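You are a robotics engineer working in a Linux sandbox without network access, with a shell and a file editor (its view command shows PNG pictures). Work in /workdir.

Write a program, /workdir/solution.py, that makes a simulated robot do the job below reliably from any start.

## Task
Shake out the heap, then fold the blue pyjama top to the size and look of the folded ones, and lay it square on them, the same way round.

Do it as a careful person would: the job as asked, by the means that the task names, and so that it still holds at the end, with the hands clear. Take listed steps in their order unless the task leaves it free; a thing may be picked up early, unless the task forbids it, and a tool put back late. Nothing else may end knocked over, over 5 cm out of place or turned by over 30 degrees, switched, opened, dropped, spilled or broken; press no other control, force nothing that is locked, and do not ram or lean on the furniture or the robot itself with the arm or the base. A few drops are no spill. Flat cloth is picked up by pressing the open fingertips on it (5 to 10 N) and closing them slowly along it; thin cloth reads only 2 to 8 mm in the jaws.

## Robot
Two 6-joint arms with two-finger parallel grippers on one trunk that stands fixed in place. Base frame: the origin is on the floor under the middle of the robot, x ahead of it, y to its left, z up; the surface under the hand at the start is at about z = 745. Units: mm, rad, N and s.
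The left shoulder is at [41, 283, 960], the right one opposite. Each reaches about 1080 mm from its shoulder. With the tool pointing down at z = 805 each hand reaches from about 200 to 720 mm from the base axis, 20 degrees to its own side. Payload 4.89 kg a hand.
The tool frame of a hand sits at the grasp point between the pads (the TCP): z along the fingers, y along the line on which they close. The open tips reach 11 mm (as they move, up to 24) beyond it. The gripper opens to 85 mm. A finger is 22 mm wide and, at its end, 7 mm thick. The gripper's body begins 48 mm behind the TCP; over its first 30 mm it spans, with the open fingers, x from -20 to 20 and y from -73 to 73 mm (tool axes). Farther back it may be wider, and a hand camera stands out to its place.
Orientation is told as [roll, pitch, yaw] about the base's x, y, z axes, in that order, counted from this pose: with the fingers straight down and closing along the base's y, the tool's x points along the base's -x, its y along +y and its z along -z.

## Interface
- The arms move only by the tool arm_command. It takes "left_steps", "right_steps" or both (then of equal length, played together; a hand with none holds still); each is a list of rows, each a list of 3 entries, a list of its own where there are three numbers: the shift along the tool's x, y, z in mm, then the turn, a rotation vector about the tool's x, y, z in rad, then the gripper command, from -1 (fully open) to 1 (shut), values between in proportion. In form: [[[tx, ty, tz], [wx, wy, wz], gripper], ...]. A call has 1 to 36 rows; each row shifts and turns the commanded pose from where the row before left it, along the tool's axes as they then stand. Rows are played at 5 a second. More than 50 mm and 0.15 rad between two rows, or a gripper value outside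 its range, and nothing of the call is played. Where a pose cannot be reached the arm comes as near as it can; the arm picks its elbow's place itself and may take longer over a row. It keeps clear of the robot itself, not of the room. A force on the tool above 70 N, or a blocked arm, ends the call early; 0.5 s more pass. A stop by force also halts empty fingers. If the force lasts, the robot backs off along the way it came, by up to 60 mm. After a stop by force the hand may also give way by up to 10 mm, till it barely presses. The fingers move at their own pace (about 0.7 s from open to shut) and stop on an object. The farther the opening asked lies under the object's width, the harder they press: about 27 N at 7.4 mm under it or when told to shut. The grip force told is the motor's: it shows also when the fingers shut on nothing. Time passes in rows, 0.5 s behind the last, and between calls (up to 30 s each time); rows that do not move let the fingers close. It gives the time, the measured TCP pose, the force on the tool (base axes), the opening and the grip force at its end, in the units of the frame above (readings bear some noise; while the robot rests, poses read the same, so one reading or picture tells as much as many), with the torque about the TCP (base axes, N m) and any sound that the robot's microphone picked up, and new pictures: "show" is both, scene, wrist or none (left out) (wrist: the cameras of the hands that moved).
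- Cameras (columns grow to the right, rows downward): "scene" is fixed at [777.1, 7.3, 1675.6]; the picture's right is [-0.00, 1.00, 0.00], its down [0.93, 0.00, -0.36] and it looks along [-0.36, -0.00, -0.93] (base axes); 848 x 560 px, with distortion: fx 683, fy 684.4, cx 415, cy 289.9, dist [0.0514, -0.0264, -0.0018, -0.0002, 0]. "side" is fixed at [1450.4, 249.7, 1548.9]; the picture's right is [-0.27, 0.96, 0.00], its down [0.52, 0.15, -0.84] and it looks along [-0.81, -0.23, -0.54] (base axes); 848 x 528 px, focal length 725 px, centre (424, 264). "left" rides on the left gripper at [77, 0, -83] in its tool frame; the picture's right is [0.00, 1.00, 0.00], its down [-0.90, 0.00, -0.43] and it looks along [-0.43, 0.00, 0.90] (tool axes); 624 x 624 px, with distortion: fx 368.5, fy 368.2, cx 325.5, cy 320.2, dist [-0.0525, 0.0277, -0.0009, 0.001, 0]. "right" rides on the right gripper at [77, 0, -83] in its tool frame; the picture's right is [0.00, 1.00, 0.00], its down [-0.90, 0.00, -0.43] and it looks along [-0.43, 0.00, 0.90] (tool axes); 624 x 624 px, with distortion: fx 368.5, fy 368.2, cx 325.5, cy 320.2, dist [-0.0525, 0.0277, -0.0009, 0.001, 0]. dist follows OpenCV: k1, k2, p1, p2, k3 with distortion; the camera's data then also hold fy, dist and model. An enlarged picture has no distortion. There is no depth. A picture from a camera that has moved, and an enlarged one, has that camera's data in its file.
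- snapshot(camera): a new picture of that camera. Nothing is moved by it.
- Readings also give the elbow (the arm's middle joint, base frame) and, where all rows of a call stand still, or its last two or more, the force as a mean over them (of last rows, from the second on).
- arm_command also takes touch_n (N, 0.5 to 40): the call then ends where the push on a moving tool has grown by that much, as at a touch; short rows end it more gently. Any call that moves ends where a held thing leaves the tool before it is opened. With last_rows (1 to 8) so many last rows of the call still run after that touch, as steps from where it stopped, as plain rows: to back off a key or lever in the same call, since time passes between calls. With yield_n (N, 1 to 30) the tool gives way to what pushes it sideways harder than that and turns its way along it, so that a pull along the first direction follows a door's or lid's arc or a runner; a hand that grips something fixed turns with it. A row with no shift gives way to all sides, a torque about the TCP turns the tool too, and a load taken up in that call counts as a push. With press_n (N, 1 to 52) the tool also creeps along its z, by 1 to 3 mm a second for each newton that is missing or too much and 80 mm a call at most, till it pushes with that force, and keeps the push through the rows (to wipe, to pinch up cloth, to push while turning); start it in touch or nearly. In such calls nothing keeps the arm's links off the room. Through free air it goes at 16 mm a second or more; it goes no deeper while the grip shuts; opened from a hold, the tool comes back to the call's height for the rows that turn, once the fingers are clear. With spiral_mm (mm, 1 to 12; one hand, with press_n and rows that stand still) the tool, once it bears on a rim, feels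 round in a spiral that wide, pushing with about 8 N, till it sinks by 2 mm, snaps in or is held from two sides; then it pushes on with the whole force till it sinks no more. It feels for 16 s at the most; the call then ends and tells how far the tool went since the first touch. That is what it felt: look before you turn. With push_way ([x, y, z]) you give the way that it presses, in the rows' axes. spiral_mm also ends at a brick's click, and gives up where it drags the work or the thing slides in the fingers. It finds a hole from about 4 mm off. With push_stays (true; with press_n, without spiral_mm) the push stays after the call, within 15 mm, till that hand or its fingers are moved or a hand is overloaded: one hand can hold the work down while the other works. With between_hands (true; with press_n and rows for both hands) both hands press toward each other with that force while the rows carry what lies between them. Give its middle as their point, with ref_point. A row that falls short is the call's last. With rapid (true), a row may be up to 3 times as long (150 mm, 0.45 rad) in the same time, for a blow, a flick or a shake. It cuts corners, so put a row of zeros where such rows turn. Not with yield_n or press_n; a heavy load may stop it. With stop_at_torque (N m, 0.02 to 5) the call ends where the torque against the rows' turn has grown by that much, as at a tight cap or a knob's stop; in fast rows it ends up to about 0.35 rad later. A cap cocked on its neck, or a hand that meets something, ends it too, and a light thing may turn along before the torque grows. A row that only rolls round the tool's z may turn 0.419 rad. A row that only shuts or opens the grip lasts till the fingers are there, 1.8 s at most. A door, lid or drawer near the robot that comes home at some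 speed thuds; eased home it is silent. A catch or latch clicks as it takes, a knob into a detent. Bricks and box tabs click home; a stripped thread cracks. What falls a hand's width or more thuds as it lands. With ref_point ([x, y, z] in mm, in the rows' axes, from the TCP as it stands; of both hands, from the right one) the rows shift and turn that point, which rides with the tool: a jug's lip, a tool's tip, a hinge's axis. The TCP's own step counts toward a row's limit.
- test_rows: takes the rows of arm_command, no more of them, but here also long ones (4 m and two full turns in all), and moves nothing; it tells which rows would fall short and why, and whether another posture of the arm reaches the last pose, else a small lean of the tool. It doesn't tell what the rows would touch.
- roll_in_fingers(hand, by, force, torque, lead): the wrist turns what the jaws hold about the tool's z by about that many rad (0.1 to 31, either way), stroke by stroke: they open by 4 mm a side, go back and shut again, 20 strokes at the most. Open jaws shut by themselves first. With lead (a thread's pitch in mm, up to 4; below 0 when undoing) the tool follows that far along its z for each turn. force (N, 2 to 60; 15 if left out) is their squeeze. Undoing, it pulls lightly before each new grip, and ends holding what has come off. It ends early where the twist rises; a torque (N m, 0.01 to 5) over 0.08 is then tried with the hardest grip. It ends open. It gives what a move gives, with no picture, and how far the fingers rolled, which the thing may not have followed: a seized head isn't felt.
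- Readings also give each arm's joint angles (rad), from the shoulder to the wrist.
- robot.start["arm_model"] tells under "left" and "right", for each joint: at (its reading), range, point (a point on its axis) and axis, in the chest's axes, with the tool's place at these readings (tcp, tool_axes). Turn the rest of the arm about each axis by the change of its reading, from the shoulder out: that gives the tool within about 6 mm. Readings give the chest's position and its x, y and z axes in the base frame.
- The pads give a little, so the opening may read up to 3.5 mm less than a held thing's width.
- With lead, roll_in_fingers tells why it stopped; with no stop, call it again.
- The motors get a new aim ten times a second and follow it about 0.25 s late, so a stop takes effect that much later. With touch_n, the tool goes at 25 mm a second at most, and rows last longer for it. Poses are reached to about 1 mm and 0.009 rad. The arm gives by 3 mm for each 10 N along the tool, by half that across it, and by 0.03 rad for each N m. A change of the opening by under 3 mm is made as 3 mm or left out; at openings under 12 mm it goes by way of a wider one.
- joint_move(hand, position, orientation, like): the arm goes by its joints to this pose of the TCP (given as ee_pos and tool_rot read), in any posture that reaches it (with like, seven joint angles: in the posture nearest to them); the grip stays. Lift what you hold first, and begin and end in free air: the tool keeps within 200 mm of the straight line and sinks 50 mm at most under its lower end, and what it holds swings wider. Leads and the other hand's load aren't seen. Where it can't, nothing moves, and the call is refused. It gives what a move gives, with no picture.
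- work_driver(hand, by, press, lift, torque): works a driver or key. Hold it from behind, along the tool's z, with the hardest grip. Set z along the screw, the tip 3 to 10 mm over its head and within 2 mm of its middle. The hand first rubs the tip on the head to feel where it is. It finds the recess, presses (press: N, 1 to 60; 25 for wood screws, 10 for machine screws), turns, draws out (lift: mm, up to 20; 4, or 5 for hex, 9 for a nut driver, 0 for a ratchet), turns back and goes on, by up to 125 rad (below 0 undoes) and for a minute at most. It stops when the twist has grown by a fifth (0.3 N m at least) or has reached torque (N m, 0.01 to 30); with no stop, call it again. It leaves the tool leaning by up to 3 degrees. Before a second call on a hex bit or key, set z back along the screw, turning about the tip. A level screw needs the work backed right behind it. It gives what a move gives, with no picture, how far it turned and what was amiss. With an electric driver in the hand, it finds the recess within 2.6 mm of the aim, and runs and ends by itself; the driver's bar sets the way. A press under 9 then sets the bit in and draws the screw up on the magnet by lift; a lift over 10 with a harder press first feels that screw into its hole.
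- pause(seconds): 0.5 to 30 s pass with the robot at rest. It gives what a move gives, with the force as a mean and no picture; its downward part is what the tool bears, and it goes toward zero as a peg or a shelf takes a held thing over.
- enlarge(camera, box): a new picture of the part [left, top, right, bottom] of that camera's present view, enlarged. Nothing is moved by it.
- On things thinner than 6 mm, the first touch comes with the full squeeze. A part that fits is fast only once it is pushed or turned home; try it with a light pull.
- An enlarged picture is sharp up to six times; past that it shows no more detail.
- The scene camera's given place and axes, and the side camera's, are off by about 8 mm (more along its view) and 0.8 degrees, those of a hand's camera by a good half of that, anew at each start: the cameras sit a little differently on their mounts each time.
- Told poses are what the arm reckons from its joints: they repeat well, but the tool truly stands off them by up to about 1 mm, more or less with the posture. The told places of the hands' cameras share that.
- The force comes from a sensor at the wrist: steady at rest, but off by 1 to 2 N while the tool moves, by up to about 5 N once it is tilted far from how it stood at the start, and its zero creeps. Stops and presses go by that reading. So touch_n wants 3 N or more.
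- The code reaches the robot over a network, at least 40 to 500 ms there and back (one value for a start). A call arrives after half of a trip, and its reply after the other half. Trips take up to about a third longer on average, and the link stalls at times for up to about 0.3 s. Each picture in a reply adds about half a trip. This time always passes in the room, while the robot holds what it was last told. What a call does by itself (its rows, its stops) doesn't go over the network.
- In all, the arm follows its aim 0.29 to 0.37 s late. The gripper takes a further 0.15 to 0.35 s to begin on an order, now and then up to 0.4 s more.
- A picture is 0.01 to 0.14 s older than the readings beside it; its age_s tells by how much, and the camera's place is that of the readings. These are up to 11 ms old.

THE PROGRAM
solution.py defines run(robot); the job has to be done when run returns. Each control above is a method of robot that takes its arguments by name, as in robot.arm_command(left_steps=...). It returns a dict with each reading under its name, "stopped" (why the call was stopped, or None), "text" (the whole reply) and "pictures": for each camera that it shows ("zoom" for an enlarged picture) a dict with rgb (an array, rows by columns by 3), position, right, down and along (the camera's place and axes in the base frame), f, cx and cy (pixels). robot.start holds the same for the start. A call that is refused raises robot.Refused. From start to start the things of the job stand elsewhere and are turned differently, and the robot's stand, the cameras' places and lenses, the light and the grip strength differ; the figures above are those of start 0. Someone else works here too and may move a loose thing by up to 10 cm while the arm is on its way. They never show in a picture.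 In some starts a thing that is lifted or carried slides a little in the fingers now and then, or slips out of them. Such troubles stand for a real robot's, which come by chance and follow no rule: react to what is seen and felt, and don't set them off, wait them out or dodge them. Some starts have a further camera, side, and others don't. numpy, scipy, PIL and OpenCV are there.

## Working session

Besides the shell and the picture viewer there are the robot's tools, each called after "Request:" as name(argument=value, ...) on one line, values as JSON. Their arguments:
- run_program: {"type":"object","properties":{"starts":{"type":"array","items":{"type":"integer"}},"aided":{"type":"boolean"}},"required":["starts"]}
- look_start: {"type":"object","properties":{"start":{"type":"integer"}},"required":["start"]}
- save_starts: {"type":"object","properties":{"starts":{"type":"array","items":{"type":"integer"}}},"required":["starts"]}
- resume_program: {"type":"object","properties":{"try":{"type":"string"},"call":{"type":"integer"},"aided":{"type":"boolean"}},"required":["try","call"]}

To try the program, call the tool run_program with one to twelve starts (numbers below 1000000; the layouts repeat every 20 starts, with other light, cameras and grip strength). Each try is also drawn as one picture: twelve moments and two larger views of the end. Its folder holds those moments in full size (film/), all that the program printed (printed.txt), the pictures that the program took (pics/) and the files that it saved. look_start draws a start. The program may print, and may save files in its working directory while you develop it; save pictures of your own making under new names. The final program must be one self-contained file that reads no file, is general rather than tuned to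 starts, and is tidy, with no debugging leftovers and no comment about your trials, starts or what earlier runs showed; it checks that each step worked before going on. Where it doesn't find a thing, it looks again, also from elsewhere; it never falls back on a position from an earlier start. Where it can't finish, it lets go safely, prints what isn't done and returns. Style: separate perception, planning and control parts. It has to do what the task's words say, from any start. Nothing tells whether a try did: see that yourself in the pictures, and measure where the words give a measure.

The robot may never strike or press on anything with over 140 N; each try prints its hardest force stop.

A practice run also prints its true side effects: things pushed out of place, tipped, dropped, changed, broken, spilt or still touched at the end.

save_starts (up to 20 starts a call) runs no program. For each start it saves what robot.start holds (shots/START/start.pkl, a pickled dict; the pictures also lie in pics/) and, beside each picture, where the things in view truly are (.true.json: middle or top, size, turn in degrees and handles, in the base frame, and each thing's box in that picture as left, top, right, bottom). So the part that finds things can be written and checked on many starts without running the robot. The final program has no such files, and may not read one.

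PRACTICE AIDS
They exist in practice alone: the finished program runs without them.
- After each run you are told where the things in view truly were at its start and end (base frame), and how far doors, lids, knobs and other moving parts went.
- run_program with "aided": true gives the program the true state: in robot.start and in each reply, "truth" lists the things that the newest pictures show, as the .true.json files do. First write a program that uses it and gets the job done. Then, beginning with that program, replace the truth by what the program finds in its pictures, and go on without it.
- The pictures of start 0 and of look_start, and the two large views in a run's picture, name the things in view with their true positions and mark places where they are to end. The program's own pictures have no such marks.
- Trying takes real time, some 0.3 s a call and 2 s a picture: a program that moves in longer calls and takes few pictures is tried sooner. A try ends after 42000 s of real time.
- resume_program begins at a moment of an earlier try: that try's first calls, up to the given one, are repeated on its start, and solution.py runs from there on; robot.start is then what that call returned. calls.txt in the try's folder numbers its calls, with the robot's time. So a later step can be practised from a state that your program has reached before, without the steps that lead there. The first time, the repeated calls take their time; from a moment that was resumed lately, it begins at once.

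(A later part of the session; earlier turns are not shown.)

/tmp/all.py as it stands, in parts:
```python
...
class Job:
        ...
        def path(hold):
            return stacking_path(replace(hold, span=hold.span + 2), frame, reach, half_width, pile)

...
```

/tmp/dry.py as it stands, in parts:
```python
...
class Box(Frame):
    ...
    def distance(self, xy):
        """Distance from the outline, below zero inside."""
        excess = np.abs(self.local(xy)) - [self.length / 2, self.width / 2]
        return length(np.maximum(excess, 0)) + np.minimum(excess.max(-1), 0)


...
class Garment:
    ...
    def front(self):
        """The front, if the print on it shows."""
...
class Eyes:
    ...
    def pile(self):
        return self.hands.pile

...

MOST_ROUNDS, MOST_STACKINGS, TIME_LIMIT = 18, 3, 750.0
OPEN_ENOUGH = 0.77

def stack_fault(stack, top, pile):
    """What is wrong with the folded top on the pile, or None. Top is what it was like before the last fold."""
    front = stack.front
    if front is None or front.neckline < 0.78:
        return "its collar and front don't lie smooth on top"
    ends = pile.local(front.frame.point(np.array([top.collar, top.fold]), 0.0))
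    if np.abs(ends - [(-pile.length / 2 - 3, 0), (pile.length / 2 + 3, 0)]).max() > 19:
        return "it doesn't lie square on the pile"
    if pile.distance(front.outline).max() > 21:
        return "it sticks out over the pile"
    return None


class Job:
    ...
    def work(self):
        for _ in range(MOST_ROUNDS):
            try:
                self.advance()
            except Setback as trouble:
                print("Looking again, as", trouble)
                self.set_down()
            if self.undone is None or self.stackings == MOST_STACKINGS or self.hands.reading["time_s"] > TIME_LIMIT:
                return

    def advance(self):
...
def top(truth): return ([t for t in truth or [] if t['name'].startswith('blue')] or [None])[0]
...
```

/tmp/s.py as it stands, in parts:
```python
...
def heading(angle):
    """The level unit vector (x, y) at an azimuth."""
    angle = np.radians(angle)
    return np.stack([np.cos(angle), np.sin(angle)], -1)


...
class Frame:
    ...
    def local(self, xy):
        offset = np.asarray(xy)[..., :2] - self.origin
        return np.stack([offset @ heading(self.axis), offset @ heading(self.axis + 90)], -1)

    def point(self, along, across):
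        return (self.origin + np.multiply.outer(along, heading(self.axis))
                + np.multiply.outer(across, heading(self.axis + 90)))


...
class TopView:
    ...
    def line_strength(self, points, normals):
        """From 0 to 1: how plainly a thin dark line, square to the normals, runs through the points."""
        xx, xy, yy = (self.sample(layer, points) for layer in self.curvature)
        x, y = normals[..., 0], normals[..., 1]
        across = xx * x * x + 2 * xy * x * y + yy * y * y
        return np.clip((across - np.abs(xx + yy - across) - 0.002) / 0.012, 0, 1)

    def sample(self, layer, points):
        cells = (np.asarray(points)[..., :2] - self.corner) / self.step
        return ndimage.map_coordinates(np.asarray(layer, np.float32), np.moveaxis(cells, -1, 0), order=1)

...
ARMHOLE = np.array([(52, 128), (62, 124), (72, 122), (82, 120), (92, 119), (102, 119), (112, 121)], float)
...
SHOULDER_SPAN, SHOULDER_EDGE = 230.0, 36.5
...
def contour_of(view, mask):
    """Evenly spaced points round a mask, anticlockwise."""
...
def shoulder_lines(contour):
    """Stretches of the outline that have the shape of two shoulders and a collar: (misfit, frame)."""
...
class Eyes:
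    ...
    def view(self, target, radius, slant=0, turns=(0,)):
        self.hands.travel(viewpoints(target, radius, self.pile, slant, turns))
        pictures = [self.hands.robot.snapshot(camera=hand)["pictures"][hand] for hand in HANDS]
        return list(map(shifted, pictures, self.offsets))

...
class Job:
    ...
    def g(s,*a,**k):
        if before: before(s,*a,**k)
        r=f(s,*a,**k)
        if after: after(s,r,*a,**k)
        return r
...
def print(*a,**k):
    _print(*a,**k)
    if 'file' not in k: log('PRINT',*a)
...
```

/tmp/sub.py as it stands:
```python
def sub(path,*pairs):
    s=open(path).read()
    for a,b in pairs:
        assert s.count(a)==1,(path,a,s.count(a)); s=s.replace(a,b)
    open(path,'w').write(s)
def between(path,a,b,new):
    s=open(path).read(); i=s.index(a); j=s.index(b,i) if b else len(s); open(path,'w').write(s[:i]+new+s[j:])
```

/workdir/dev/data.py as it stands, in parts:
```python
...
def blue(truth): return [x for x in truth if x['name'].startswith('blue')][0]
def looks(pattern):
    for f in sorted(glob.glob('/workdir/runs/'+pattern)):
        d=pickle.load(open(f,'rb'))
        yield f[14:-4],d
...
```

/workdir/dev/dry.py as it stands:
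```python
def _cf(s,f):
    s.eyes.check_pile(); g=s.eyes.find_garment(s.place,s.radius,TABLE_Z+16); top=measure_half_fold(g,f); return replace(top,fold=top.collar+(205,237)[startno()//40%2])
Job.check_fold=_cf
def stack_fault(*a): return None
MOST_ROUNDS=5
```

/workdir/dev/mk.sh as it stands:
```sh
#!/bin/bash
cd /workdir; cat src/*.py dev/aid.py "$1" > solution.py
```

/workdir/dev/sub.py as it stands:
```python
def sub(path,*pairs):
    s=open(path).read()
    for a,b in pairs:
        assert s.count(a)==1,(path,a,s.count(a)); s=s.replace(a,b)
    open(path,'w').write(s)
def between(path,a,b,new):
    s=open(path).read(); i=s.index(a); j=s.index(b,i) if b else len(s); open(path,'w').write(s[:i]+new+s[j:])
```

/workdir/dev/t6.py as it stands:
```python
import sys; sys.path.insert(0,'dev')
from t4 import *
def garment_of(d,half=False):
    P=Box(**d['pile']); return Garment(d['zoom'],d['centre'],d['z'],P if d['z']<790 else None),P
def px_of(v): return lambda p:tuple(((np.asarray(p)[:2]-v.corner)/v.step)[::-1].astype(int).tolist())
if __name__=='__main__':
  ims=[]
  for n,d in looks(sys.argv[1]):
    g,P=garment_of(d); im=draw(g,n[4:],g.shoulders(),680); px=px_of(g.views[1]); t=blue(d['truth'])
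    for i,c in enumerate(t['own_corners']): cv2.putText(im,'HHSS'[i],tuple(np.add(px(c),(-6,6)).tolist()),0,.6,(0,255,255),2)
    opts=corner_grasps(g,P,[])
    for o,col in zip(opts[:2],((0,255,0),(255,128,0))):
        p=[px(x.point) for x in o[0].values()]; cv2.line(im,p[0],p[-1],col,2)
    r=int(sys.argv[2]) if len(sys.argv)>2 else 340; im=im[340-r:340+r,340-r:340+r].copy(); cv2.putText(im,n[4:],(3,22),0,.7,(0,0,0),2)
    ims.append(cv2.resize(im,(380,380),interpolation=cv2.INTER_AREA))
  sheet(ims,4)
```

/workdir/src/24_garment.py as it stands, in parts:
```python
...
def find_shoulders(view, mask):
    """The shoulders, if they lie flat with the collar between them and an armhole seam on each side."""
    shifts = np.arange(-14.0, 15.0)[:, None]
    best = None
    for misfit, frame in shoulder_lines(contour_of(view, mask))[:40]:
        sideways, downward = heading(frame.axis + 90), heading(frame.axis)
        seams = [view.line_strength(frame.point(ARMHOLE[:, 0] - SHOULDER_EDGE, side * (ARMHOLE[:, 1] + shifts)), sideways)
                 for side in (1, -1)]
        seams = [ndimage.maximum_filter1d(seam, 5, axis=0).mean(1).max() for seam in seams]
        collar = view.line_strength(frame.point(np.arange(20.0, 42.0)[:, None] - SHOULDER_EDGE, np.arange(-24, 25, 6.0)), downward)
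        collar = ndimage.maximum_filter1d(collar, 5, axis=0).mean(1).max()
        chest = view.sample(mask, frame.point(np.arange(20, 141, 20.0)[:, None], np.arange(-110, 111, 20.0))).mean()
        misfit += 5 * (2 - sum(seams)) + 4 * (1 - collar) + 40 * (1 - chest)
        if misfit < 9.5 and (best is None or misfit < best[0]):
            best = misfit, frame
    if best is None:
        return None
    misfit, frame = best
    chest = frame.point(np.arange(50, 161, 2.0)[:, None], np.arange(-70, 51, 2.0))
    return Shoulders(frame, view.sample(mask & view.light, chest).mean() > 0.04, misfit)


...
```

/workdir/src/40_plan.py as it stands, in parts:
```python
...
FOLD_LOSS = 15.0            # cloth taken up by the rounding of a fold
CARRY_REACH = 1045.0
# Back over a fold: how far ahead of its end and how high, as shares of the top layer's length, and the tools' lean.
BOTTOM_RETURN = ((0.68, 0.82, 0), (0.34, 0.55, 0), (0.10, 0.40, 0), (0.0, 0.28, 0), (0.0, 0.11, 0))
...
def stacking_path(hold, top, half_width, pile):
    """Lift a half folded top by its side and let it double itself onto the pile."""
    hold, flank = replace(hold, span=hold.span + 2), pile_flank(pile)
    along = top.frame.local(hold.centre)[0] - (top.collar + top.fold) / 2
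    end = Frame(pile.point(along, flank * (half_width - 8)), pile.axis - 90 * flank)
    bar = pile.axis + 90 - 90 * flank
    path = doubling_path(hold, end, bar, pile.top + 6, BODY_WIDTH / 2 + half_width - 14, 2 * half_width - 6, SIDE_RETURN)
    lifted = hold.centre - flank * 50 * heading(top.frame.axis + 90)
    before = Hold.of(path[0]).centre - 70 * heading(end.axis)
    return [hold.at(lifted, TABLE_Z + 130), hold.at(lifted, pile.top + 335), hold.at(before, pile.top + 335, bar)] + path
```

```bash
cd /workdir; cat > dev/t12.py <<'EOF'
"shoulder score parts on all looks, against the truth"
import sys; sys.path.insert(0,'dev')
from t6 import *
def parts(view,mask):
    shifts=np.arange(-14.,15.)[:,None]; out=[]
    for misfit,frame in shoulder_lines(contour_of(view,mask))[:40]:
        sideways,downward=heading(frame.axis+90),heading(frame.axis)
        seams=[view.line_strength(frame.point(ARMHOLE[:,0]-SHOULDER_EDGE,side*(ARMHOLE[:,1]+shifts)),sideways) for side in(1,-1)]
        seams=[ndimage.maximum_filter1d(s,5,axis=0).mean(1).max() for s in seams]
        collar=view.line_strength(frame.point(np.arange(20.,42.)[:,None]-SHOULDER_EDGE,np.arange(-24,25,6.)),downward)
        collar=ndimage.maximum_filter1d(collar,5,axis=0).mean(1).max()
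        chest=view.sample(mask,frame.point(np.arange(20,141,20.)[:,None],np.arange(-110,111,20.))).mean()
        out.append((misfit+5*(2-sum(seams))+4*(1-collar)+40*(1-chest),misfit,*seams,collar,chest,frame))
    return sorted(out,key=lambda x:x[0])
if __name__=='__main__':
  for pat in sys.argv[1:]:
    for n,d in looks(pat):
        t=blue(d['truth']); g,P=garment_of(d); neck=np.array(t['neck'][:2]); line=f"{n[4:]:22} open {g.openness:.2f} "
        if g.openness<.3: continue
        for v,m in zip(g.views,g.masks):
            p=parts(v,m) if m.any() else []
            if p: line+=' | %.1f (%.1f s %.2f %.2f c %.2f ch %.2f) neck %s'%(*p[0][:6],np.round(p[0][6].local(neck)).astype(int))
            else: line+=' | -'
        print(line,flush=True)
EOF
python3 dev/t12.py '013_*/*look.pkl' '012_*/*look.pkl' 2>&1 | grep -v "| - | -"
```

```text
start168/05_look       open 0.79  | 1.7 (1.7 s 1.00 1.00 c 1.00 ch 1.00) neck [-24  -2] | 2.0 (1.6 s 0.93 1.00 c 1.00 ch 1.00) neck [-21  -3]
start168/09_look       open 0.35  | 14.2 (7.8 s 0.43 0.29 c 1.00 ch 1.00) neck [ 32 -21] | -
start173/05_look       open 0.83  | 6.1 (5.1 s 1.00 0.84 c 0.95 ch 1.00) neck [-26   2] | 5.7 (5.2 s 1.00 0.91 c 1.00 ch 1.00) neck [-31  -6]
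start176/06_look       open 0.86  | 3.0 (2.8 s 1.00 0.95 c 1.00 ch 1.00) neck [-25  -2] | 3.4 (2.8 s 1.00 0.90 c 1.00 ch 1.00) neck [-26  -6]
start181/05_look       open 0.82  | 4.7 (3.7 s 1.00 0.83 c 0.98 ch 1.00) neck [-31  -1] | 4.7 (3.4 s 1.00 0.75 c 0.98 ch 1.00) neck [-27   0]
start181/09_look       open 0.48  | 13.9 (7.5 s 0.45 0.39 c 0.84 ch 1.00) neck [125  84] | 17.8 (8.3 s 0.57 0.11 c 0.25 ch 1.00) neck [129  87]
start187/06_look       open 0.57  | 15.1 (8.8 s 0.71 0.03 c 1.00 ch 1.00) neck [105   4] | 14.7 (8.7 s 0.72 0.09 c 1.00 ch 1.00) neck [104   5]
start187/07_look       open 0.81  | 3.2 (3.2 s 1.00 1.00 c 1.00 ch 1.00) neck [-20  -1] | 3.6 (3.6 s 0.98 1.00 c 1.00 ch 1.00) neck [-18   1]
start193/05_look       open 0.85  | 3.0 (3.0 s 1.00 1.00 c 1.00 ch 1.00) neck [-26  -1] | 3.3 (2.8 s 1.00 0.90 c 1.00 ch 1.00) neck [-29   1]
start198/04_look       open 0.52  | 9.0 (4.9 s 1.00 0.18 c 1.00 ch 1.00) neck [169 -49] | 10.6 (5.2 s 0.70 0.24 c 1.00 ch 1.00) neck [170 -48]
start198/05_look       open 0.68  | 13.0 (7.5 s 0.88 0.46 c 0.45 ch 1.00) neck [ -7 -99] | 12.6 (6.9 s 0.84 0.46 c 0.44 ch 1.00) neck [ -9 -99]
start198/06_look       open 0.77  | 20.1 (8.3 s 0.11 0.27 c 0.67 ch 0.94) neck [ 72 -73] | 20.5 (8.6 s 0.07 0.21 c 0.77 ch 0.94) neck [ 69 -63]
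start198/07_look       open 0.83  | 15.3 (4.3 s 0.17 0.41 c 0.01 ch 1.00) neck [-5 90] | 15.4 (4.1 s 0.15 0.39 c 0.01 ch 1.00) neck [-6 93]
start120/05_look       open 0.81  | 1.3 (1.2 s 1.00 1.00 c 0.98 ch 1.00) neck [-20  -1] | 1.1 (1.1 s 1.00 1.00 c 1.00 ch 1.00) neck [-23   1]
start122/05_look       open 0.81  | 6.9 (5.0 s 0.95 0.75 c 0.91 ch 1.00) neck [-30  -9] | 5.4 (5.3 s 0.99 1.00 c 0.97 ch 1.00) neck [-28   0]
start132/05_look       open 0.74  | 8.0 (6.3 s 1.00 0.78 c 0.84 ch 1.00) neck [-40   4] | 8.6 (7.0 s 1.00 0.86 c 0.78 ch 1.00) neck [-27  -9]
start132/06_look       open 0.73  | 15.5 (8.6 s 0.08 0.55 c 1.00 ch 1.00) neck [304 -34] | -
start132/07_look       open 0.74  | 4.0 (3.7 s 1.00 0.98 c 0.97 ch 1.00) neck [-36   3] | 5.3 (4.7 s 1.00 1.00 c 0.85 ch 1.00) neck [-24  -3]
start134/05_look       open 0.80  | 5.8 (5.0 s 1.00 0.85 c 0.98 ch 1.00) neck [-22 -15] | 5.5 (5.2 s 1.00 1.00 c 0.93 ch 1.00) neck [-24  -9]
start136/05_look       open 0.77  | 3.1 (2.8 s 0.97 0.98 c 1.00 ch 1.00) neck [-29  -2] | 3.1 (2.6 s 0.93 0.97 c 0.99 ch 1.00) neck [-37 -13]
start138/04_look       open 0.50  | 15.2 (7.5 s 0.65 0.57 c 0.05 ch 1.00) neck [166 -37] | 16.5 (6.4 s 0.71 0.03 c 0.04 ch 1.00) neck [ 90 -53]
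start138/05_look       open 0.41  | 16.7 (8.4 s 0.19 0.78 c 0.56 ch 0.96) neck [ 20 112] | 15.7 (7.8 s 0.25 0.83 c 0.53 ch 0.96) neck [ 14 106]
start141/05_look       open 0.79  | 4.8 (4.4 s 0.96 1.00 c 0.97 ch 1.00) neck [-30   2] | 6.3 (4.0 s 0.65 0.98 c 0.91 ch 1.00) neck [-28   9]
start144/05_look       open 0.83  | 4.8 (4.6 s 1.00 0.96 c 1.00 ch 1.00) neck [-30   7] | 5.6 (5.1 s 1.00 0.94 c 0.96 ch 1.00) neck [-28  -3]
start153/05_look       open 0.84  | 4.1 (4.1 s 1.00 1.00 c 1.00 ch 1.00) neck [-35   1] | 3.8 (3.4 s 1.00 0.94 c 1.00 ch 1.00) neck [-35  -3]
start155/05_look       open 0.80  | 2.8 (1.6 s 0.82 0.93 c 1.00 ch 1.00) neck [-19   3] | 4.5 (2.1 s 0.61 0.90 c 1.00 ch 1.00) neck [-18  -8]
start157/04_look       open 0.39  | 17.6 (6.0 s 0.09 0.45 c 0.27 ch 0.96) neck [101  30] | 15.9 (8.9 s 0.45 0.86 c 0.12 ch 1.00) neck [131  20]
start157/05_look       open 0.48  | 14.4 (4.4 s 0.28 0.52 c 0.00 ch 1.00) neck [-14  97] | 13.1 (4.6 s 0.22 0.86 c 0.02 ch 1.00) neck [ -7 107]
start157/07_look       open 0.81  | 2.0 (2.0 s 1.00 1.00 c 1.00 ch 1.00) neck [-27  15] | 1.6 (1.6 s 1.00 1.00 c 1.00 ch 1.00) neck [-21   3]
start159/04_look       open 0.47  | 13.8 (4.9 s 1.00 0.10 c 0.08 ch 0.98) neck [  30 -154] | 13.3 (6.1 s 0.96 0.31 c 0.22 ch 0.99) neck [  15 -137]
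start159/05_look       open 0.44  | 7.0 (5.3 s 1.00 0.68 c 0.97 ch 1.00) neck [-8  9] | 6.6 (4.6 s 0.86 0.75 c 1.00 ch 1.00) neck [-25   1]
start159/06_look       open 0.76  | 20.7 (8.7 s 0.25 0.29 c 0.65 ch 0.92) neck [ 25 -77] | 17.3 (8.1 s 0.42 0.29 c 0.89 ch 0.94) neck [ 44 -67]
start159/07_look       open 0.65  | 16.3 (6.0 s 0.29 0.29 c 0.18 ch 1.00) neck [ -6 -79] | 14.6 (7.3 s 0.44 0.09 c 1.00 ch 1.00) neck [ 54 168]
```

```bash
cd /workdir; python3 - <<'EOF'
import sys; sys.path.insert(0,'dev')
from sub import *
sub('src/24_garment.py',("        if misfit < 9.5 and (best is None or misfit < best[0]):","        if misfit < 9.5 and min(seams) > 0.4 and (best is None or misfit < best[0]):"))
EOF
cat dev/t7.py; grep -H "^HALF\|^VERDICT" runs/01[23]_*/log.txt | cut -c6-120; grep -h -A1 "_stack open" runs/013_start181/log.txt | head -2 | cut -c1-900
```

```text
"half / stack sheets, drawn in the garment's or the pile's frame"
import sys; sys.path.insert(0,'dev')
from t6 import *
def turned(v,f,a0,a1,w,s):
    g=f.point(np.arange(a0,a1,1/s)[:,None],np.arange(-w,w,1/s)); c,r,_=project(v.picture,at_height(g,v.z))
    return np.ascontiguousarray(cv2.remap(np.asarray(v.picture['rgb']),c.astype('f4'),r.astype('f4'),cv2.INTER_CUBIC)[:,:,::-1]),(lambda p:tuple(((f.local(np.asarray(p,float))-[a0,-w])*s)[::-1].round().astype(int).tolist()))
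if __name__=='__main__':
  ims=[]; both=len(sys.argv)>3
  for n,d in looks(sys.argv[1]):
    g,P=garment_of(d); t=blue(d['truth']); fr=g.front and (g.front.frame,g.front.outline); stack='stack' in n; T=pile_for(n)
    for v in g.views[0 if both else 1:]:
        if stack: f=T; im,px=turned(v,f,-160,160,160,1.5); cv2.polylines(im,[np.array([px(c) for c in T.corners()])],True,(0,0,255),1)
        else:
            f=fr[0] if fr else Frame(g.centre-[130,0],0.); im,px=turned(v,f,-90,390,240,1.); cv2.line(im,px(f.point(0,-115)),px(f.point(0,115)),(255,0,255),1); cv2.line(im,px(f.point(223,-150)),px(f.point(223,150)),(255,0,255),1)
        for i,c in enumerate(t['own_corners']+[t['neck']]): cv2.putText(im,'HHSSN'[i],tuple(np.add(px(c),(-5,5)).tolist()),0,.45,(0,255,255),1)
        if stack:
            cv2.polylines(im,[np.array([px(c) for c in t['corners']])],True,(0,200,0),1)
        cv2.putText(im,n[9:],(3,20),0,.6,(0,0,0),2); ims.append(im)
    print(n,'corners',f.local(np.array(t['corners'])).round().astype(int).tolist(),'neck',f.local(np.array(t['neck'])).round(),'top',t['top_z'],'c',f.local(np.array(t['centre'])).round(),t['lies_open'],*([('print',T.local(fr[0].origin).round(),round(fr[0].axis-T.axis,1),'out',P.distance(fr[1]).max().round(),'pile',T.local(P.origin).round(),round(P.axis-T.axis,1))] if stack and fr else []))
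  sheet(ims,int(sys.argv[2]))
012_start120/log.txt:HALF fold 223 collar 8 hem 62 slope -0.00 True
012_start122/log.txt:HALF fold 200 collar -18 hem -15 slope -0.00 False
012_start134/log.txt:HALF fold 196 collar -18 hem -22 slope -0.02 False
012_start136/log.txt:HALF fold 217 collar -18 hem 21 slope 0.05 False
012_start141/log.txt:HALF fold 216 collar -18 hem 17 slope -0.02 False
012_start144/log.txt:HALF fold 212 collar -18 hem 9 slope 0.10 False
012_start153/log.txt:HALF fold 227 collar -18 hem 40 slope 0.09 False
012_start155/log.txt:HALF fold 216 collar 5 hem 47 slope -0.03 True
012_start157/log.txt:HALF fold 211 collar -18 hem 7 slope -0.01 False
013_start168/log.txt:HALF fold 220 collar 6 hem 56 slope 0.05 True
013_start168/log.txt:VERDICT None
013_start173/log.txt:HALF fold 216 collar -13 hem 33 slope 0.04 False
013_start173/log.txt:VERDICT it sticks out over the pile
013_start176/log.txt:HALF fold 211 collar -13 hem 23 slope -0.09 False
013_start176/log.txt:VERDICT None
013_start181/log.txt:HALF fold 207 collar -13 hem 13 slope -0.01 False
013_start181/log.txt:VERDICT None
013_start187/log.txt:HALF fold 218 collar 6 hem 52 slope 0.00 True
013_start187/log.txt:VERDICT None
013_start193/log.txt:HALF fold 202 collar -13 hem 5 slope -0.06 False
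013_start193/log.txt:VERDICT None
07_stack open 0.26 shoulders None print ([500, -90], 31) neck 1.0
   truth {"centre": [592.0, -40.0, 801.0], "corners": [[713.0, -60.0, 796.0], [626.0, 90.0, 799.0], [458.0, -27.0, 793.0], [548.0, -171.0, 797.0]], "top_z": 824.0, "own_corners": [[527.0, -83.0, 788.0], [523.0, -75.0, 791.0], [610.0, -64.0, 800.0], [571.0, -18.0, 787.0]], "lies_open": 0.29, "neck": [485.0, -108.0, 798.0]}
```

```bash
cd /workdir; python3 dev/t7.py '01[23]_*/*stack.pkl' 6 | cut -c5-260 | grep -v "013_start1[6789][138]/08"; grep -n "def pile_for" -A8 dev/t4.py
```

```text
start120/07_stack corners [[120, -68], [109, 87], [-80, 98], [-89, -99]] neck [-97.   6.] top 832.0 c [14.  1.] 0.28 ('print', array([-111.,    4.]), -1.1, 'out', np.float64(9.0), 'pile', array([ 2., -1.]), np.float64(0.5))
start122/07_stack corners [[-93, -89], [113, -78], [97, 89], [-94, 92]] neck [-115.    5.] top 824.0 c [6. 2.] 0.28 ('print', array([-93.,   8.]), 0.4, 'out', np.float64(8.0), 'pile', array([1., 2.]), np.float64(0.0))
start134/07_stack corners [[-113, -72], [88, -78], [99, 93], [-108, 101]] neck [-118.   22.] top 824.0 c [-4. 11.] 0.29 ('print', array([-101.,   28.]), -3.2, 'out', np.float64(18.0), 'pile', array([1., 9.]), np.float64(0.1))
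start136/07_stack corners [[136, -88], [133, 83], [-59, 76], [-62, -97]] neck [-0.  5.] top 852.0 c [33. -5.] 0.25 ('print', array([-83.,  -2.]), -1.3, 'out', np.float64(28.0), 'pile', array([ 6., -5.]), np.float64(0.6))
start141/07_stack corners [[156, -69], [101, 94], [-65, 90], [-45, -93]] neck [-32.   0.] top 849.0 c [40. -5.] 0.25 ('print', array([-104.,  -14.]), 4.1, 'out', np.float64(34.0), 'pile', array([-2.,  1.]), np.float64(0.3))
start144/07_stack corners [[101, -92], [118, 91], [-83, 91], [-94, -96]] neck [-112.    1.] top 829.0 c [11. -2.] 0.3 ('print', array([-98.,   1.]), 0.4, 'out', np.float64(10.0), 'pile', array([ 0., -1.]), np.float64(0.8))
start155/07_stack corners [[-82, -93], [103, -83], [105, 91], [-75, 93]] neck [-89.  -0.] top 835.0 c [13. -1.] 0.28 ('print', array([-103.,    3.]), -0.6, 'out', np.float64(9.0), 'pile', array([4., 1.]), np.float64(-0.4))
start157/09_stack corners [[132, -80], [122, 84], [-78, 90], [-91, -85]] neck [-98. -13.] top 825.0 c [25. -1.] 0.28 ('print', array([-85., -11.]), 2.3, 'out', np.float64(25.0), 'pile', array([ 4., -3.]), np.float64(1.6))
start168/07_stack corners [[-80, -99], [110, -70], [113, 82], [-75, 88]] neck [-88.  -5.] top 843.0 c [19. -2.] 0.26 ('print', array([-104.,   -5.]), 1.7, 'out', np.float64(15.0), 'pile', array([ 2., -2.]), np.float64(-0.0))
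start168/08_stack corners [[-80, -99], [110, -70], [113, 82], [-75, 88]] neck [-88.  -5.] top 843.0 c [19. -2.] 0.26 ('print', array([-104.,   -5.]), 1.7, 'out', np.float64(16.0), 'pile', array([ 2., -2.]), np.float64(-0.0))
start173/07_stack corners [[-95, -85], [151, -88], [119, 81], [-87, 79]] neck [-114.    6.] top 835.0 c [44. -7.] 0.32 ('print', array([-100.,    3.]), 1.6, 'out', np.float64(27.0), 'pile', array([2., 1.]), np.float64(0.3))
start173/08_stack corners [[-95, -85], [151, -88], [119, 81], [-87, 79]] neck [-114.    6.] top 835.0 c [44. -7.] 0.32 ('print', array([-100.,    3.]), 1.6, 'out', np.float64(27.0), 'pile', array([2., 1.]), np.float64(0.3))
start176/08_stack corners [[127, -83], [105, 82], [-90, 95], [-85, -90]] neck [-107.   -2.] top 821.0 c [16. -1.] 0.28 ('print', array([-94.,   3.]), 2.8, 'out', np.float64(20.0), 'pile', array([4., 1.]), np.float64(-0.2))
start181/07_stack corners [[103, -84], [111, 89], [-93, 82], [-96, -88]] neck [-115.   -1.] top 824.0 c [12. -2.] 0.29 ('print', array([-93.,   6.]), -1.7, 'out', np.float64(16.0), 'pile', array([ 3., -1.]), np.float64(0.0))
start181/08_stack corners [[103, -84], [111, 89], [-93, 82], [-96, -88]] neck [-115.   -1.] top 824.0 c [12. -2.] 0.29 ('print', array([-93.,   6.]), -1.7, 'out', np.float64(16.0), 'pile', array([ 3., -1.]), np.float64(0.0))
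start187/09_stack corners [[-110, -70], [114, -61], [104, 82], [-87, 85]] neck [-91.   1.] top 828.0 c [8. 5.] 0.26 ('print', array([-108.,   -1.]), 0.8, 'out', np.float64(7.0), 'pile', array([4., 1.]), np.float64(1.6))
start193/07_stack corners [[-102, -87], [103, -79], [101, 79], [-107, 85]] neck [-119.    5.] top 830.0 c [0. 0.] 0.28 ('print', array([-98.,  12.]), -3.2, 'out', np.float64(12.0), 'pile', array([1., 1.]), np.float64(0.5))
start193/08_stack corners [[-102, -87], [103, -79], [101, 79], [-107, 85]] neck [-119.    5.] top 830.0 c [0. 0.] 0.28 ('print', array([-98.,  12.]), -3.1, 'out', np.float64(13.0), 'pile', array([1., 1.]), np.float64(0.5))
4:def pile_for(n):
5-    k=int(n.split('start')[1].split('/')[0])%20
6-    tr=json.load(open(f'/workdir/shots/{k}/pics/000_scene.true.json'))['things']; x=max([t for t in tr if 'yaw' in t],key=lambda t:t['centre'][2])
7-    return Box(np.array(x['centre'][:2]),x['yaw']-90,229,189,786.)
8-def draw(g,title,sh=None,size=470):
9-    v=g.views[1]; im=np.ascontiguousarray(v.redraw(np.asarray(v.picture['rgb']))[:,:,::-1]); px=lambda p:tuple(((np.asarray(p)[:2]-v.corner)/v.step)[::-1].astype(int).tolist())
10-    for p,s in zip(g.contour,g.stitched): cv2.circle(im,px(p),2 if s else 0,(0,255,0) if s else (255,255,255),-1)
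11-    for c in g.corners: cv2.circle(im,px(c.point),5,(0,0,255),-1); cv2.line(im,px(c.point),px(c.point+30*heading(c.outward)),(0,0,255),2); cv2.putText(im,'%.2f'%c.sharpness,px(c.point+45*heading(c.outward)),0,.6,(0,0,255),2)
12-    if sh:
```

```bash
cd /workdir; cat src/22_find.py
```

```text
# ---------------------------------------------------------------------------
# Perception: the table, the pile and what else lies there
# ---------------------------------------------------------------------------

ROOM_CENTRE, ROOM_RADIUS = np.array([720.0, 0.0]), 700.0
MOON_AREA = 1000.0          # the least that the printed moon covers


def room_view(picture, z):
    return TopView(picture, ROOM_CENTRE, ROOM_RADIUS, z, 2.5)


def best_run(values):
    """The slice with the greatest sum."""
    sums = np.r_[0, np.cumsum(values)]
    stop = int(np.argmax(sums - np.minimum.accumulate(sums)))
    return slice(int(np.argmin(sums[:stop + 1])), stop)


def best_rectangle(view, votes, centre, axes, radius, step):
    """The rectangle near the centre that takes in the greatest sum of votes, or None."""
    offsets = np.arange(-radius, radius + 1, step)
    best = 0, None
    for axis in axes:
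        grid = Frame(centre, axis).point(offsets[:, None], offsets)
        turned = view.sample(votes, grid)
        rows = columns = slice(int(0.4 * len(offsets)), int(0.6 * len(offsets)))
        for _ in range(3):
            rows = best_run(turned[:, columns].sum(1))
            columns = best_run(turned[rows].sum(0))
        if turned[rows, columns].sum() > best[0]:
            size = step * len(offsets[rows]), step * len(offsets[columns])
            best = turned[rows, columns].sum(), Box(grid[rows, columns].mean((0, 1)), axis, *size)
    return best[1]


def table_top(view):
    """The smooth, pale surface that the cloth lies on."""
    shade = np.log(np.asarray(view.picture["rgb"], np.float32) + 8)
    slope = view.redraw(np.maximum(np.hypot(*np.gradient(blur(shade, 1.2), axis=(0, 1))).max(-1),
                                   3.5 * np.hypot(*np.gradient(blur(shade[..., 0] - shade[..., 2], 2.0)))))
    cloth = view.cloth()
    around = grown(cloth, 60 / view.step) & ~grown(cloth, 25 / view.step) & view.seen
    reference = around if around.any() else view.seen
    brightness = view.shade - np.median(view.shade[reference])
    plain = (slope < 0.028) & view.seen & ((np.abs(view.tint) < 0.035) & (brightness > -0.7) | (brightness > -0.1))
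    parts = pieces(opened(plain, 8 / view.step), 4000 / view.step ** 2)
    top = grown(cloth, 15 / view.step)
    for part in [part for part in parts if (part & around).sum() > 0.12 * around.sum()] or parts[:1]:
        top |= grown(part, 5 / view.step)
    return top


def find_table(pictures):
    views = [room_view(picture, TABLE_Z) for picture in pictures]
    votes = sum(np.where(table_top(view), 1.0, -1.0) * view.seen for view in views)
    return best_rectangle(views[0], np.clip(votes, -1, 1) - 0.02, ROOM_CENTRE, np.arange(0, 90, 1.5), 800, 6.0)


def print_marks(view, mask):
    """The middles and areas of the marks printed on a piece of cloth, the largest first."""
    marks = pieces(opened(mask & view.light, 1 / view.step), 25 / view.step ** 2)
    return [(view.middle(mark), view.area(mark)) for mark in marks]


def print_axis(marks):
    """From the collar downward, as the moon and its stars tell; None if they don't show."""
    if not marks or marks[0][1] < MOON_AREA:
        return None
    stars = [(point, area) for point, area in marks[1:] if length(point - marks[0][0]) < 110]
    if len(stars) < 2:
        return None
    points, areas = map(np.array, zip(*stars))
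    return float(azimuth(np.average(points, 0, areas) - marks[0][0])) - 90


def sight_moons(pictures, z):
    """Where whole moons show on blue cloth, the largest first."""
    views = [room_view(picture, z) for picture in pictures]
    moons = []
    for point, area in sorted((mark for view in views for mark in print_marks(view, view.cloth())), key=lambda m: -m[1]):
        if area > MOON_AREA and all(length(point - moon) > 60 for moon in moons):
            moons.append(point)
    return moons


def triangulate_moon(views, place, z):
    """The moon near a place, and how far each hand's camera sits off its told place; None if they can't be told.

    Each view is a pair of pictures, the left hand's and the right hand's, and one has to be turned against the others.
    """
    rows, values = [0.1 * np.eye(7)[3:]], [np.zeros(4)]
    for pictures in views:
        for own, picture in zip(np.eye(2), pictures):
            view = TopView(picture, place, 150, z)
            marks = print_marks(view, view.cloth())
            if not marks or marks[0][1] < MOON_AREA:
                return None
            ray = at_height(marks[0][0], z) - picture["position"]
            across = np.eye(3) - np.outer(ray, ray) / (ray @ ray)
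            rows.append(across @ np.c_[np.eye(3), -np.kron(own, np.c_[picture["right"], picture["down"]])])
            values.append(across @ picture["position"])
    solution, misfit = np.linalg.lstsq(np.concatenate(rows), np.concatenate(values), rcond=None)[:2]
    return (solution[:3], solution[3:].reshape(2, 2)) if misfit[0] < 60 else None


def common_mask(views, masks, landmarks):
    """What all masks share once they are shifted so that they agree about a landmark."""
    return np.all([view.sample(mask, view.grid + landmark - np.mean(landmarks, axis=0)) > 0.5
                   for view, mask, landmark in zip(views, masks, landmarks)], axis=0)


def out_to_edges(box, view, mask):
    """The box, with each side moved out to where the mask reaches beyond it."""
    reaches = []
    for turn, depth, breadth in ((0, box.length, box.width), (90, box.width, box.length)) * 2:
        side = Frame(box.origin, box.axis + turn + 180 * (len(reaches) // 2))
        steps = depth / 2 + np.arange(-12.0, 30.0)
        inside = view.sample(mask, side.point(steps[:, None], np.linspace(-0.45, 0.45, 41) * breadth)) > 0.5
        ends = steps[inside.argmin(0)][~inside.all(0)]
        reaches.append(np.percentile(ends, 90) if len(ends) else depth / 2)
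    far, left, near, right = reaches
    return Box(box.point((far - near) / 2, (left - right) / 2), wrap(box.axis), far + near, left + right)


def measure_pile(pictures, centre, top):
    """The pile near the centre, and the share of its rim that is clear of other cloth; None if it doesn't show."""
    views = [TopView(picture, centre, 260, top) for picture in pictures]
    masks = [view.cloth() for view in views]
    marks = [print_marks(view, mask) for view, mask in zip(views, masks)]
    axes = [axis for axis in map(print_axis, marks) if axis is not None]
    moons = [one[0][0] for one in marks if one]
    if not axes or len(moons) < 2 or length(moons[0] - moons[1]) > 35:
        return None
    mask = common_mask(views, masks, moons)
    core = best_rectangle(views[0], np.where(mask, 1.0, -2.0), moons[0], axes[0] + np.arange(-14, 14.1, 0.5), 190, 1.5)
    if core is None or not 130 < core.width < core.length < 290:
        return None
    pile = replace(out_to_edges(core, views[0], mask), top=top)
    clear = ~mask & views[0].seen & views[1].seen
    return pile, float(clear[np.abs(pile.distance(views[0].grid) - 14) < 3].mean())


def sight_garment(pictures, table, pile):
    """The points of the largest piece of loose cloth on the table, and whether all of it shows; or None."""
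    views = [room_view(picture, CLOTH_Z + 10) for picture in pictures]
    loose = np.any([view.cloth() & ~view.hidden_by(pile, 12) for view in views], axis=0)
    parts = [part for part in pieces(opened(loose, 2), 600) if table.distance(views[0].middle(part)) < 60]
    if not parts:
        return None
    unseen = ~np.all([view.seen for view in views], axis=0)
    return views[0].grid[parts[0]], not (grown(parts[0], 2) & unseen).any()


def box_round(picture, points):
    """A square part of a picture that shows all of the points."""
    columns, rows, _ = project(picture, points)
    low, high = np.array([columns.min(), rows.min()]), np.array([columns.max(), rows.max()])
    size = np.array(picture["rgb"].shape[1::-1])
    half = int(min((high - low).max() / 2 + 16, size.min() / 2))
    middle = np.clip((low + high) / 2, half, size - half).astype(int)
    return np.r_[middle - half, middle + half].tolist()
```

```bash
cd /workdir; python3 - <<'EOF'
import sys; sys.path.insert(0,'dev')
from sub import *
sub('src/40_plan.py',
("CARRY_REACH = 1045.0\n","FOLD_CREEP = 6.0            # how far a fold that hangs free works its way outward\nCARRY_REACH = 1045.0\n"),
("- (top.collar + top.fold) / 2\n","- (top.collar + top.fold) / 2 - FOLD_CREEP\n"))
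sub('src/70_job.py',
("MOST_ROUNDS, MOST_STACKINGS, TIME_LIMIT = 18, 3, 750.0\n","MOST_ROUNDS, MOST_STACKINGS = 22, 4\nTIME_LIMIT, TIME_TO_REFOLD = 750.0, 220.0\n"),
("""    if pile.distance(front.outline).max() > 21:
""","""    with_collar = replace(pile, origin=pile.point(-3.0, 0.0), length=pile.length + 6)
    if with_collar.distance(front.outline).max() > 18:
"""),
("""            if self.undone is None or self.stackings == MOST_STACKINGS or self.hands.reading["time_s"] > TIME_LIMIT:
                return
""","""            time_left = TIME_LIMIT - self.hands.reading["time_s"] - TIME_TO_REFOLD * self.on_pile
            if self.undone is None or self.stackings == MOST_STACKINGS or time_left < 0:
                return
"""))
EOF
bash dev/mk.sh dev/dry.py; (python3 dev/fake.py /workdir/solution.py 0 2 3 5 7 9 11 > /tmp/a.txt 2>&1 & python3 dev/fake.py /workdir/solution.py 30 35 37 38 39 50 62 > /tmp/b.txt 2>&1; wait); cat /tmp/a.txt /tmp/b.txt | cut -c1-250; cat dev/none.py; cut -c1-60 /tmp/f_start0/log.txt | grep "^   t" | awk '{print $4}' | tr '\n' ' '
```

```text
    sleeves [769. 116.] -5 bar 85;    flat [ 716. -211.] 15 bar 105;    half [ 661. -339.] 45 bar 135;    packet [428. -69.] 42 bar 42;The top lies folded on the pile.
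== end 0 137.0 57 cpu 7.1
    sleeves [769.  36.] -5 bar 85;    flat [ 716. -210.] 15 bar 105;    half [ 748. -285.] 55 bar 145;    packet [480. -98.] 55 bar 55;The top lies folded on the pile.
== end 2 134.3 57 cpu 6.3
    sleeves [ 775. -250.] 15 bar 105;    flat [741. 339.] -45 bar 45;    half [748.  21.] 20 bar 110;    packet [ 539. -138.] 59 bar 59;The top lies folded on the pile.
== end 3 142.2 57 cpu 5.8
    sleeves [755. 325.] -45 bar 45;    flat [726. 334.] -45 bar 45;    half [701.  41.] 45 bar 135;    packet [ 517. -150.] 47 bar 47;The top lies folded on the pile.
== end 5 145.2 59 cpu 6.5
    sleeves [ 768. -207.] 15 bar 105;    flat [ 726. -314.] 45 bar 135;   !! reach left [877.  27. 895.]
    half [ 792. -248.] 60 bar 150;    packet [511. -85.] 59 bar 59;The top lies folded on the pile.
== end 7 135.1 56 cpu 5.7
    sleeves [770. 116.] -5 bar 85;    flat [716. 210.] -15 bar 75;    half [ 661. -319.] 45 bar 135;    packet [423. -88.] 46 bar 46;The top lies folded on the pile.
== end 9 139.0 57 cpu 5.9
    sleeves [ 768. -247.] 15 bar 105;    flat [ 723. -289.] 25 bar 115;    half [730.  17.] 25 bar 115;    packet [ 518. -140.] 65 bar 65;The top lies folded on the pile.
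== end 11 138.3 56 cpu 6.1
    sleeves [688. -53.] -15 bar 75;    back [716. 190.] -15 bar 75;    half [819.  81.] 135 bar 45;    packet [ 356. -166.] 46 bar 46;The top lies folded on the pile.
== end 30 137.5 56 cpu 6.4
    sleeves [ 768. -247.] 15 bar 105;    back [726. 314.] -45 bar 45;   !! reach right [877. -28. 895.]
    half [859. 181.] 135 bar 45;    packet [ 492. -129.] 47 bar 47;The top lies folded on the pile.
== end 35 140.8 56 cpu 7.0
    sleeves [ 768. -247.] 15 bar 105;    back [ 726. -314.] 45 bar 135;    half [ 859. -219.] 135 bar 45;    packet [443. -46.] 25 bar 25;The top lies folded on the pile.
== end 37 144.6 57 cpu 7.4
    sleeves [757. 323.] -45 bar 45;    back [726. 334.] -45 bar 45;    half [859. 181.] 135 bar 45;    packet [ 531. -148.] 55 bar 55;The top lies folded on the pile.
== end 38 139.3 56 cpu 5.8
    sleeves [749. 207.] -15 bar 75;    back [696. 190.] -15 bar 75;    half [839. 121.] 135 bar 45;    packet [ 469. -209.] 68 bar 68;The top lies folded on the pile.
== end 39 136.6 56 cpu 5.7
    sleeves [688. -53.] -15 bar 75;    flat [716. 190.] -15 bar 75;    half [721. -59.] 45 bar 135;    packet [ 367. -154.] 46 bar 46;The top lies folded on the pile.
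== end 50 140.6 57 cpu 6.1
    sleeves [769.  36.] -5 bar 85;    back [ 716. -210.] 15 bar 105;    half [952.   1.] 160 bar 70;    packet [490. -85.] 55 bar 55;The top lies folded on the pile.
== end 62 138.0 57 cpu 6.1

7 5 8 13 12 4 6 8 11 3 7 10 14 13 8 9 9 1 4 13 6 12 11 3 7 9 7 4 11 11 1 4 13 6 14 11 3 7 10 9 9 9 1 4 11 6 19 9 3 7 11 11 10 11 1 4 19 
```

```bash
cd /workdir; bash dev/mk.sh dev/none.py; cp -r src old/src_015
```

```text
(no output)
```

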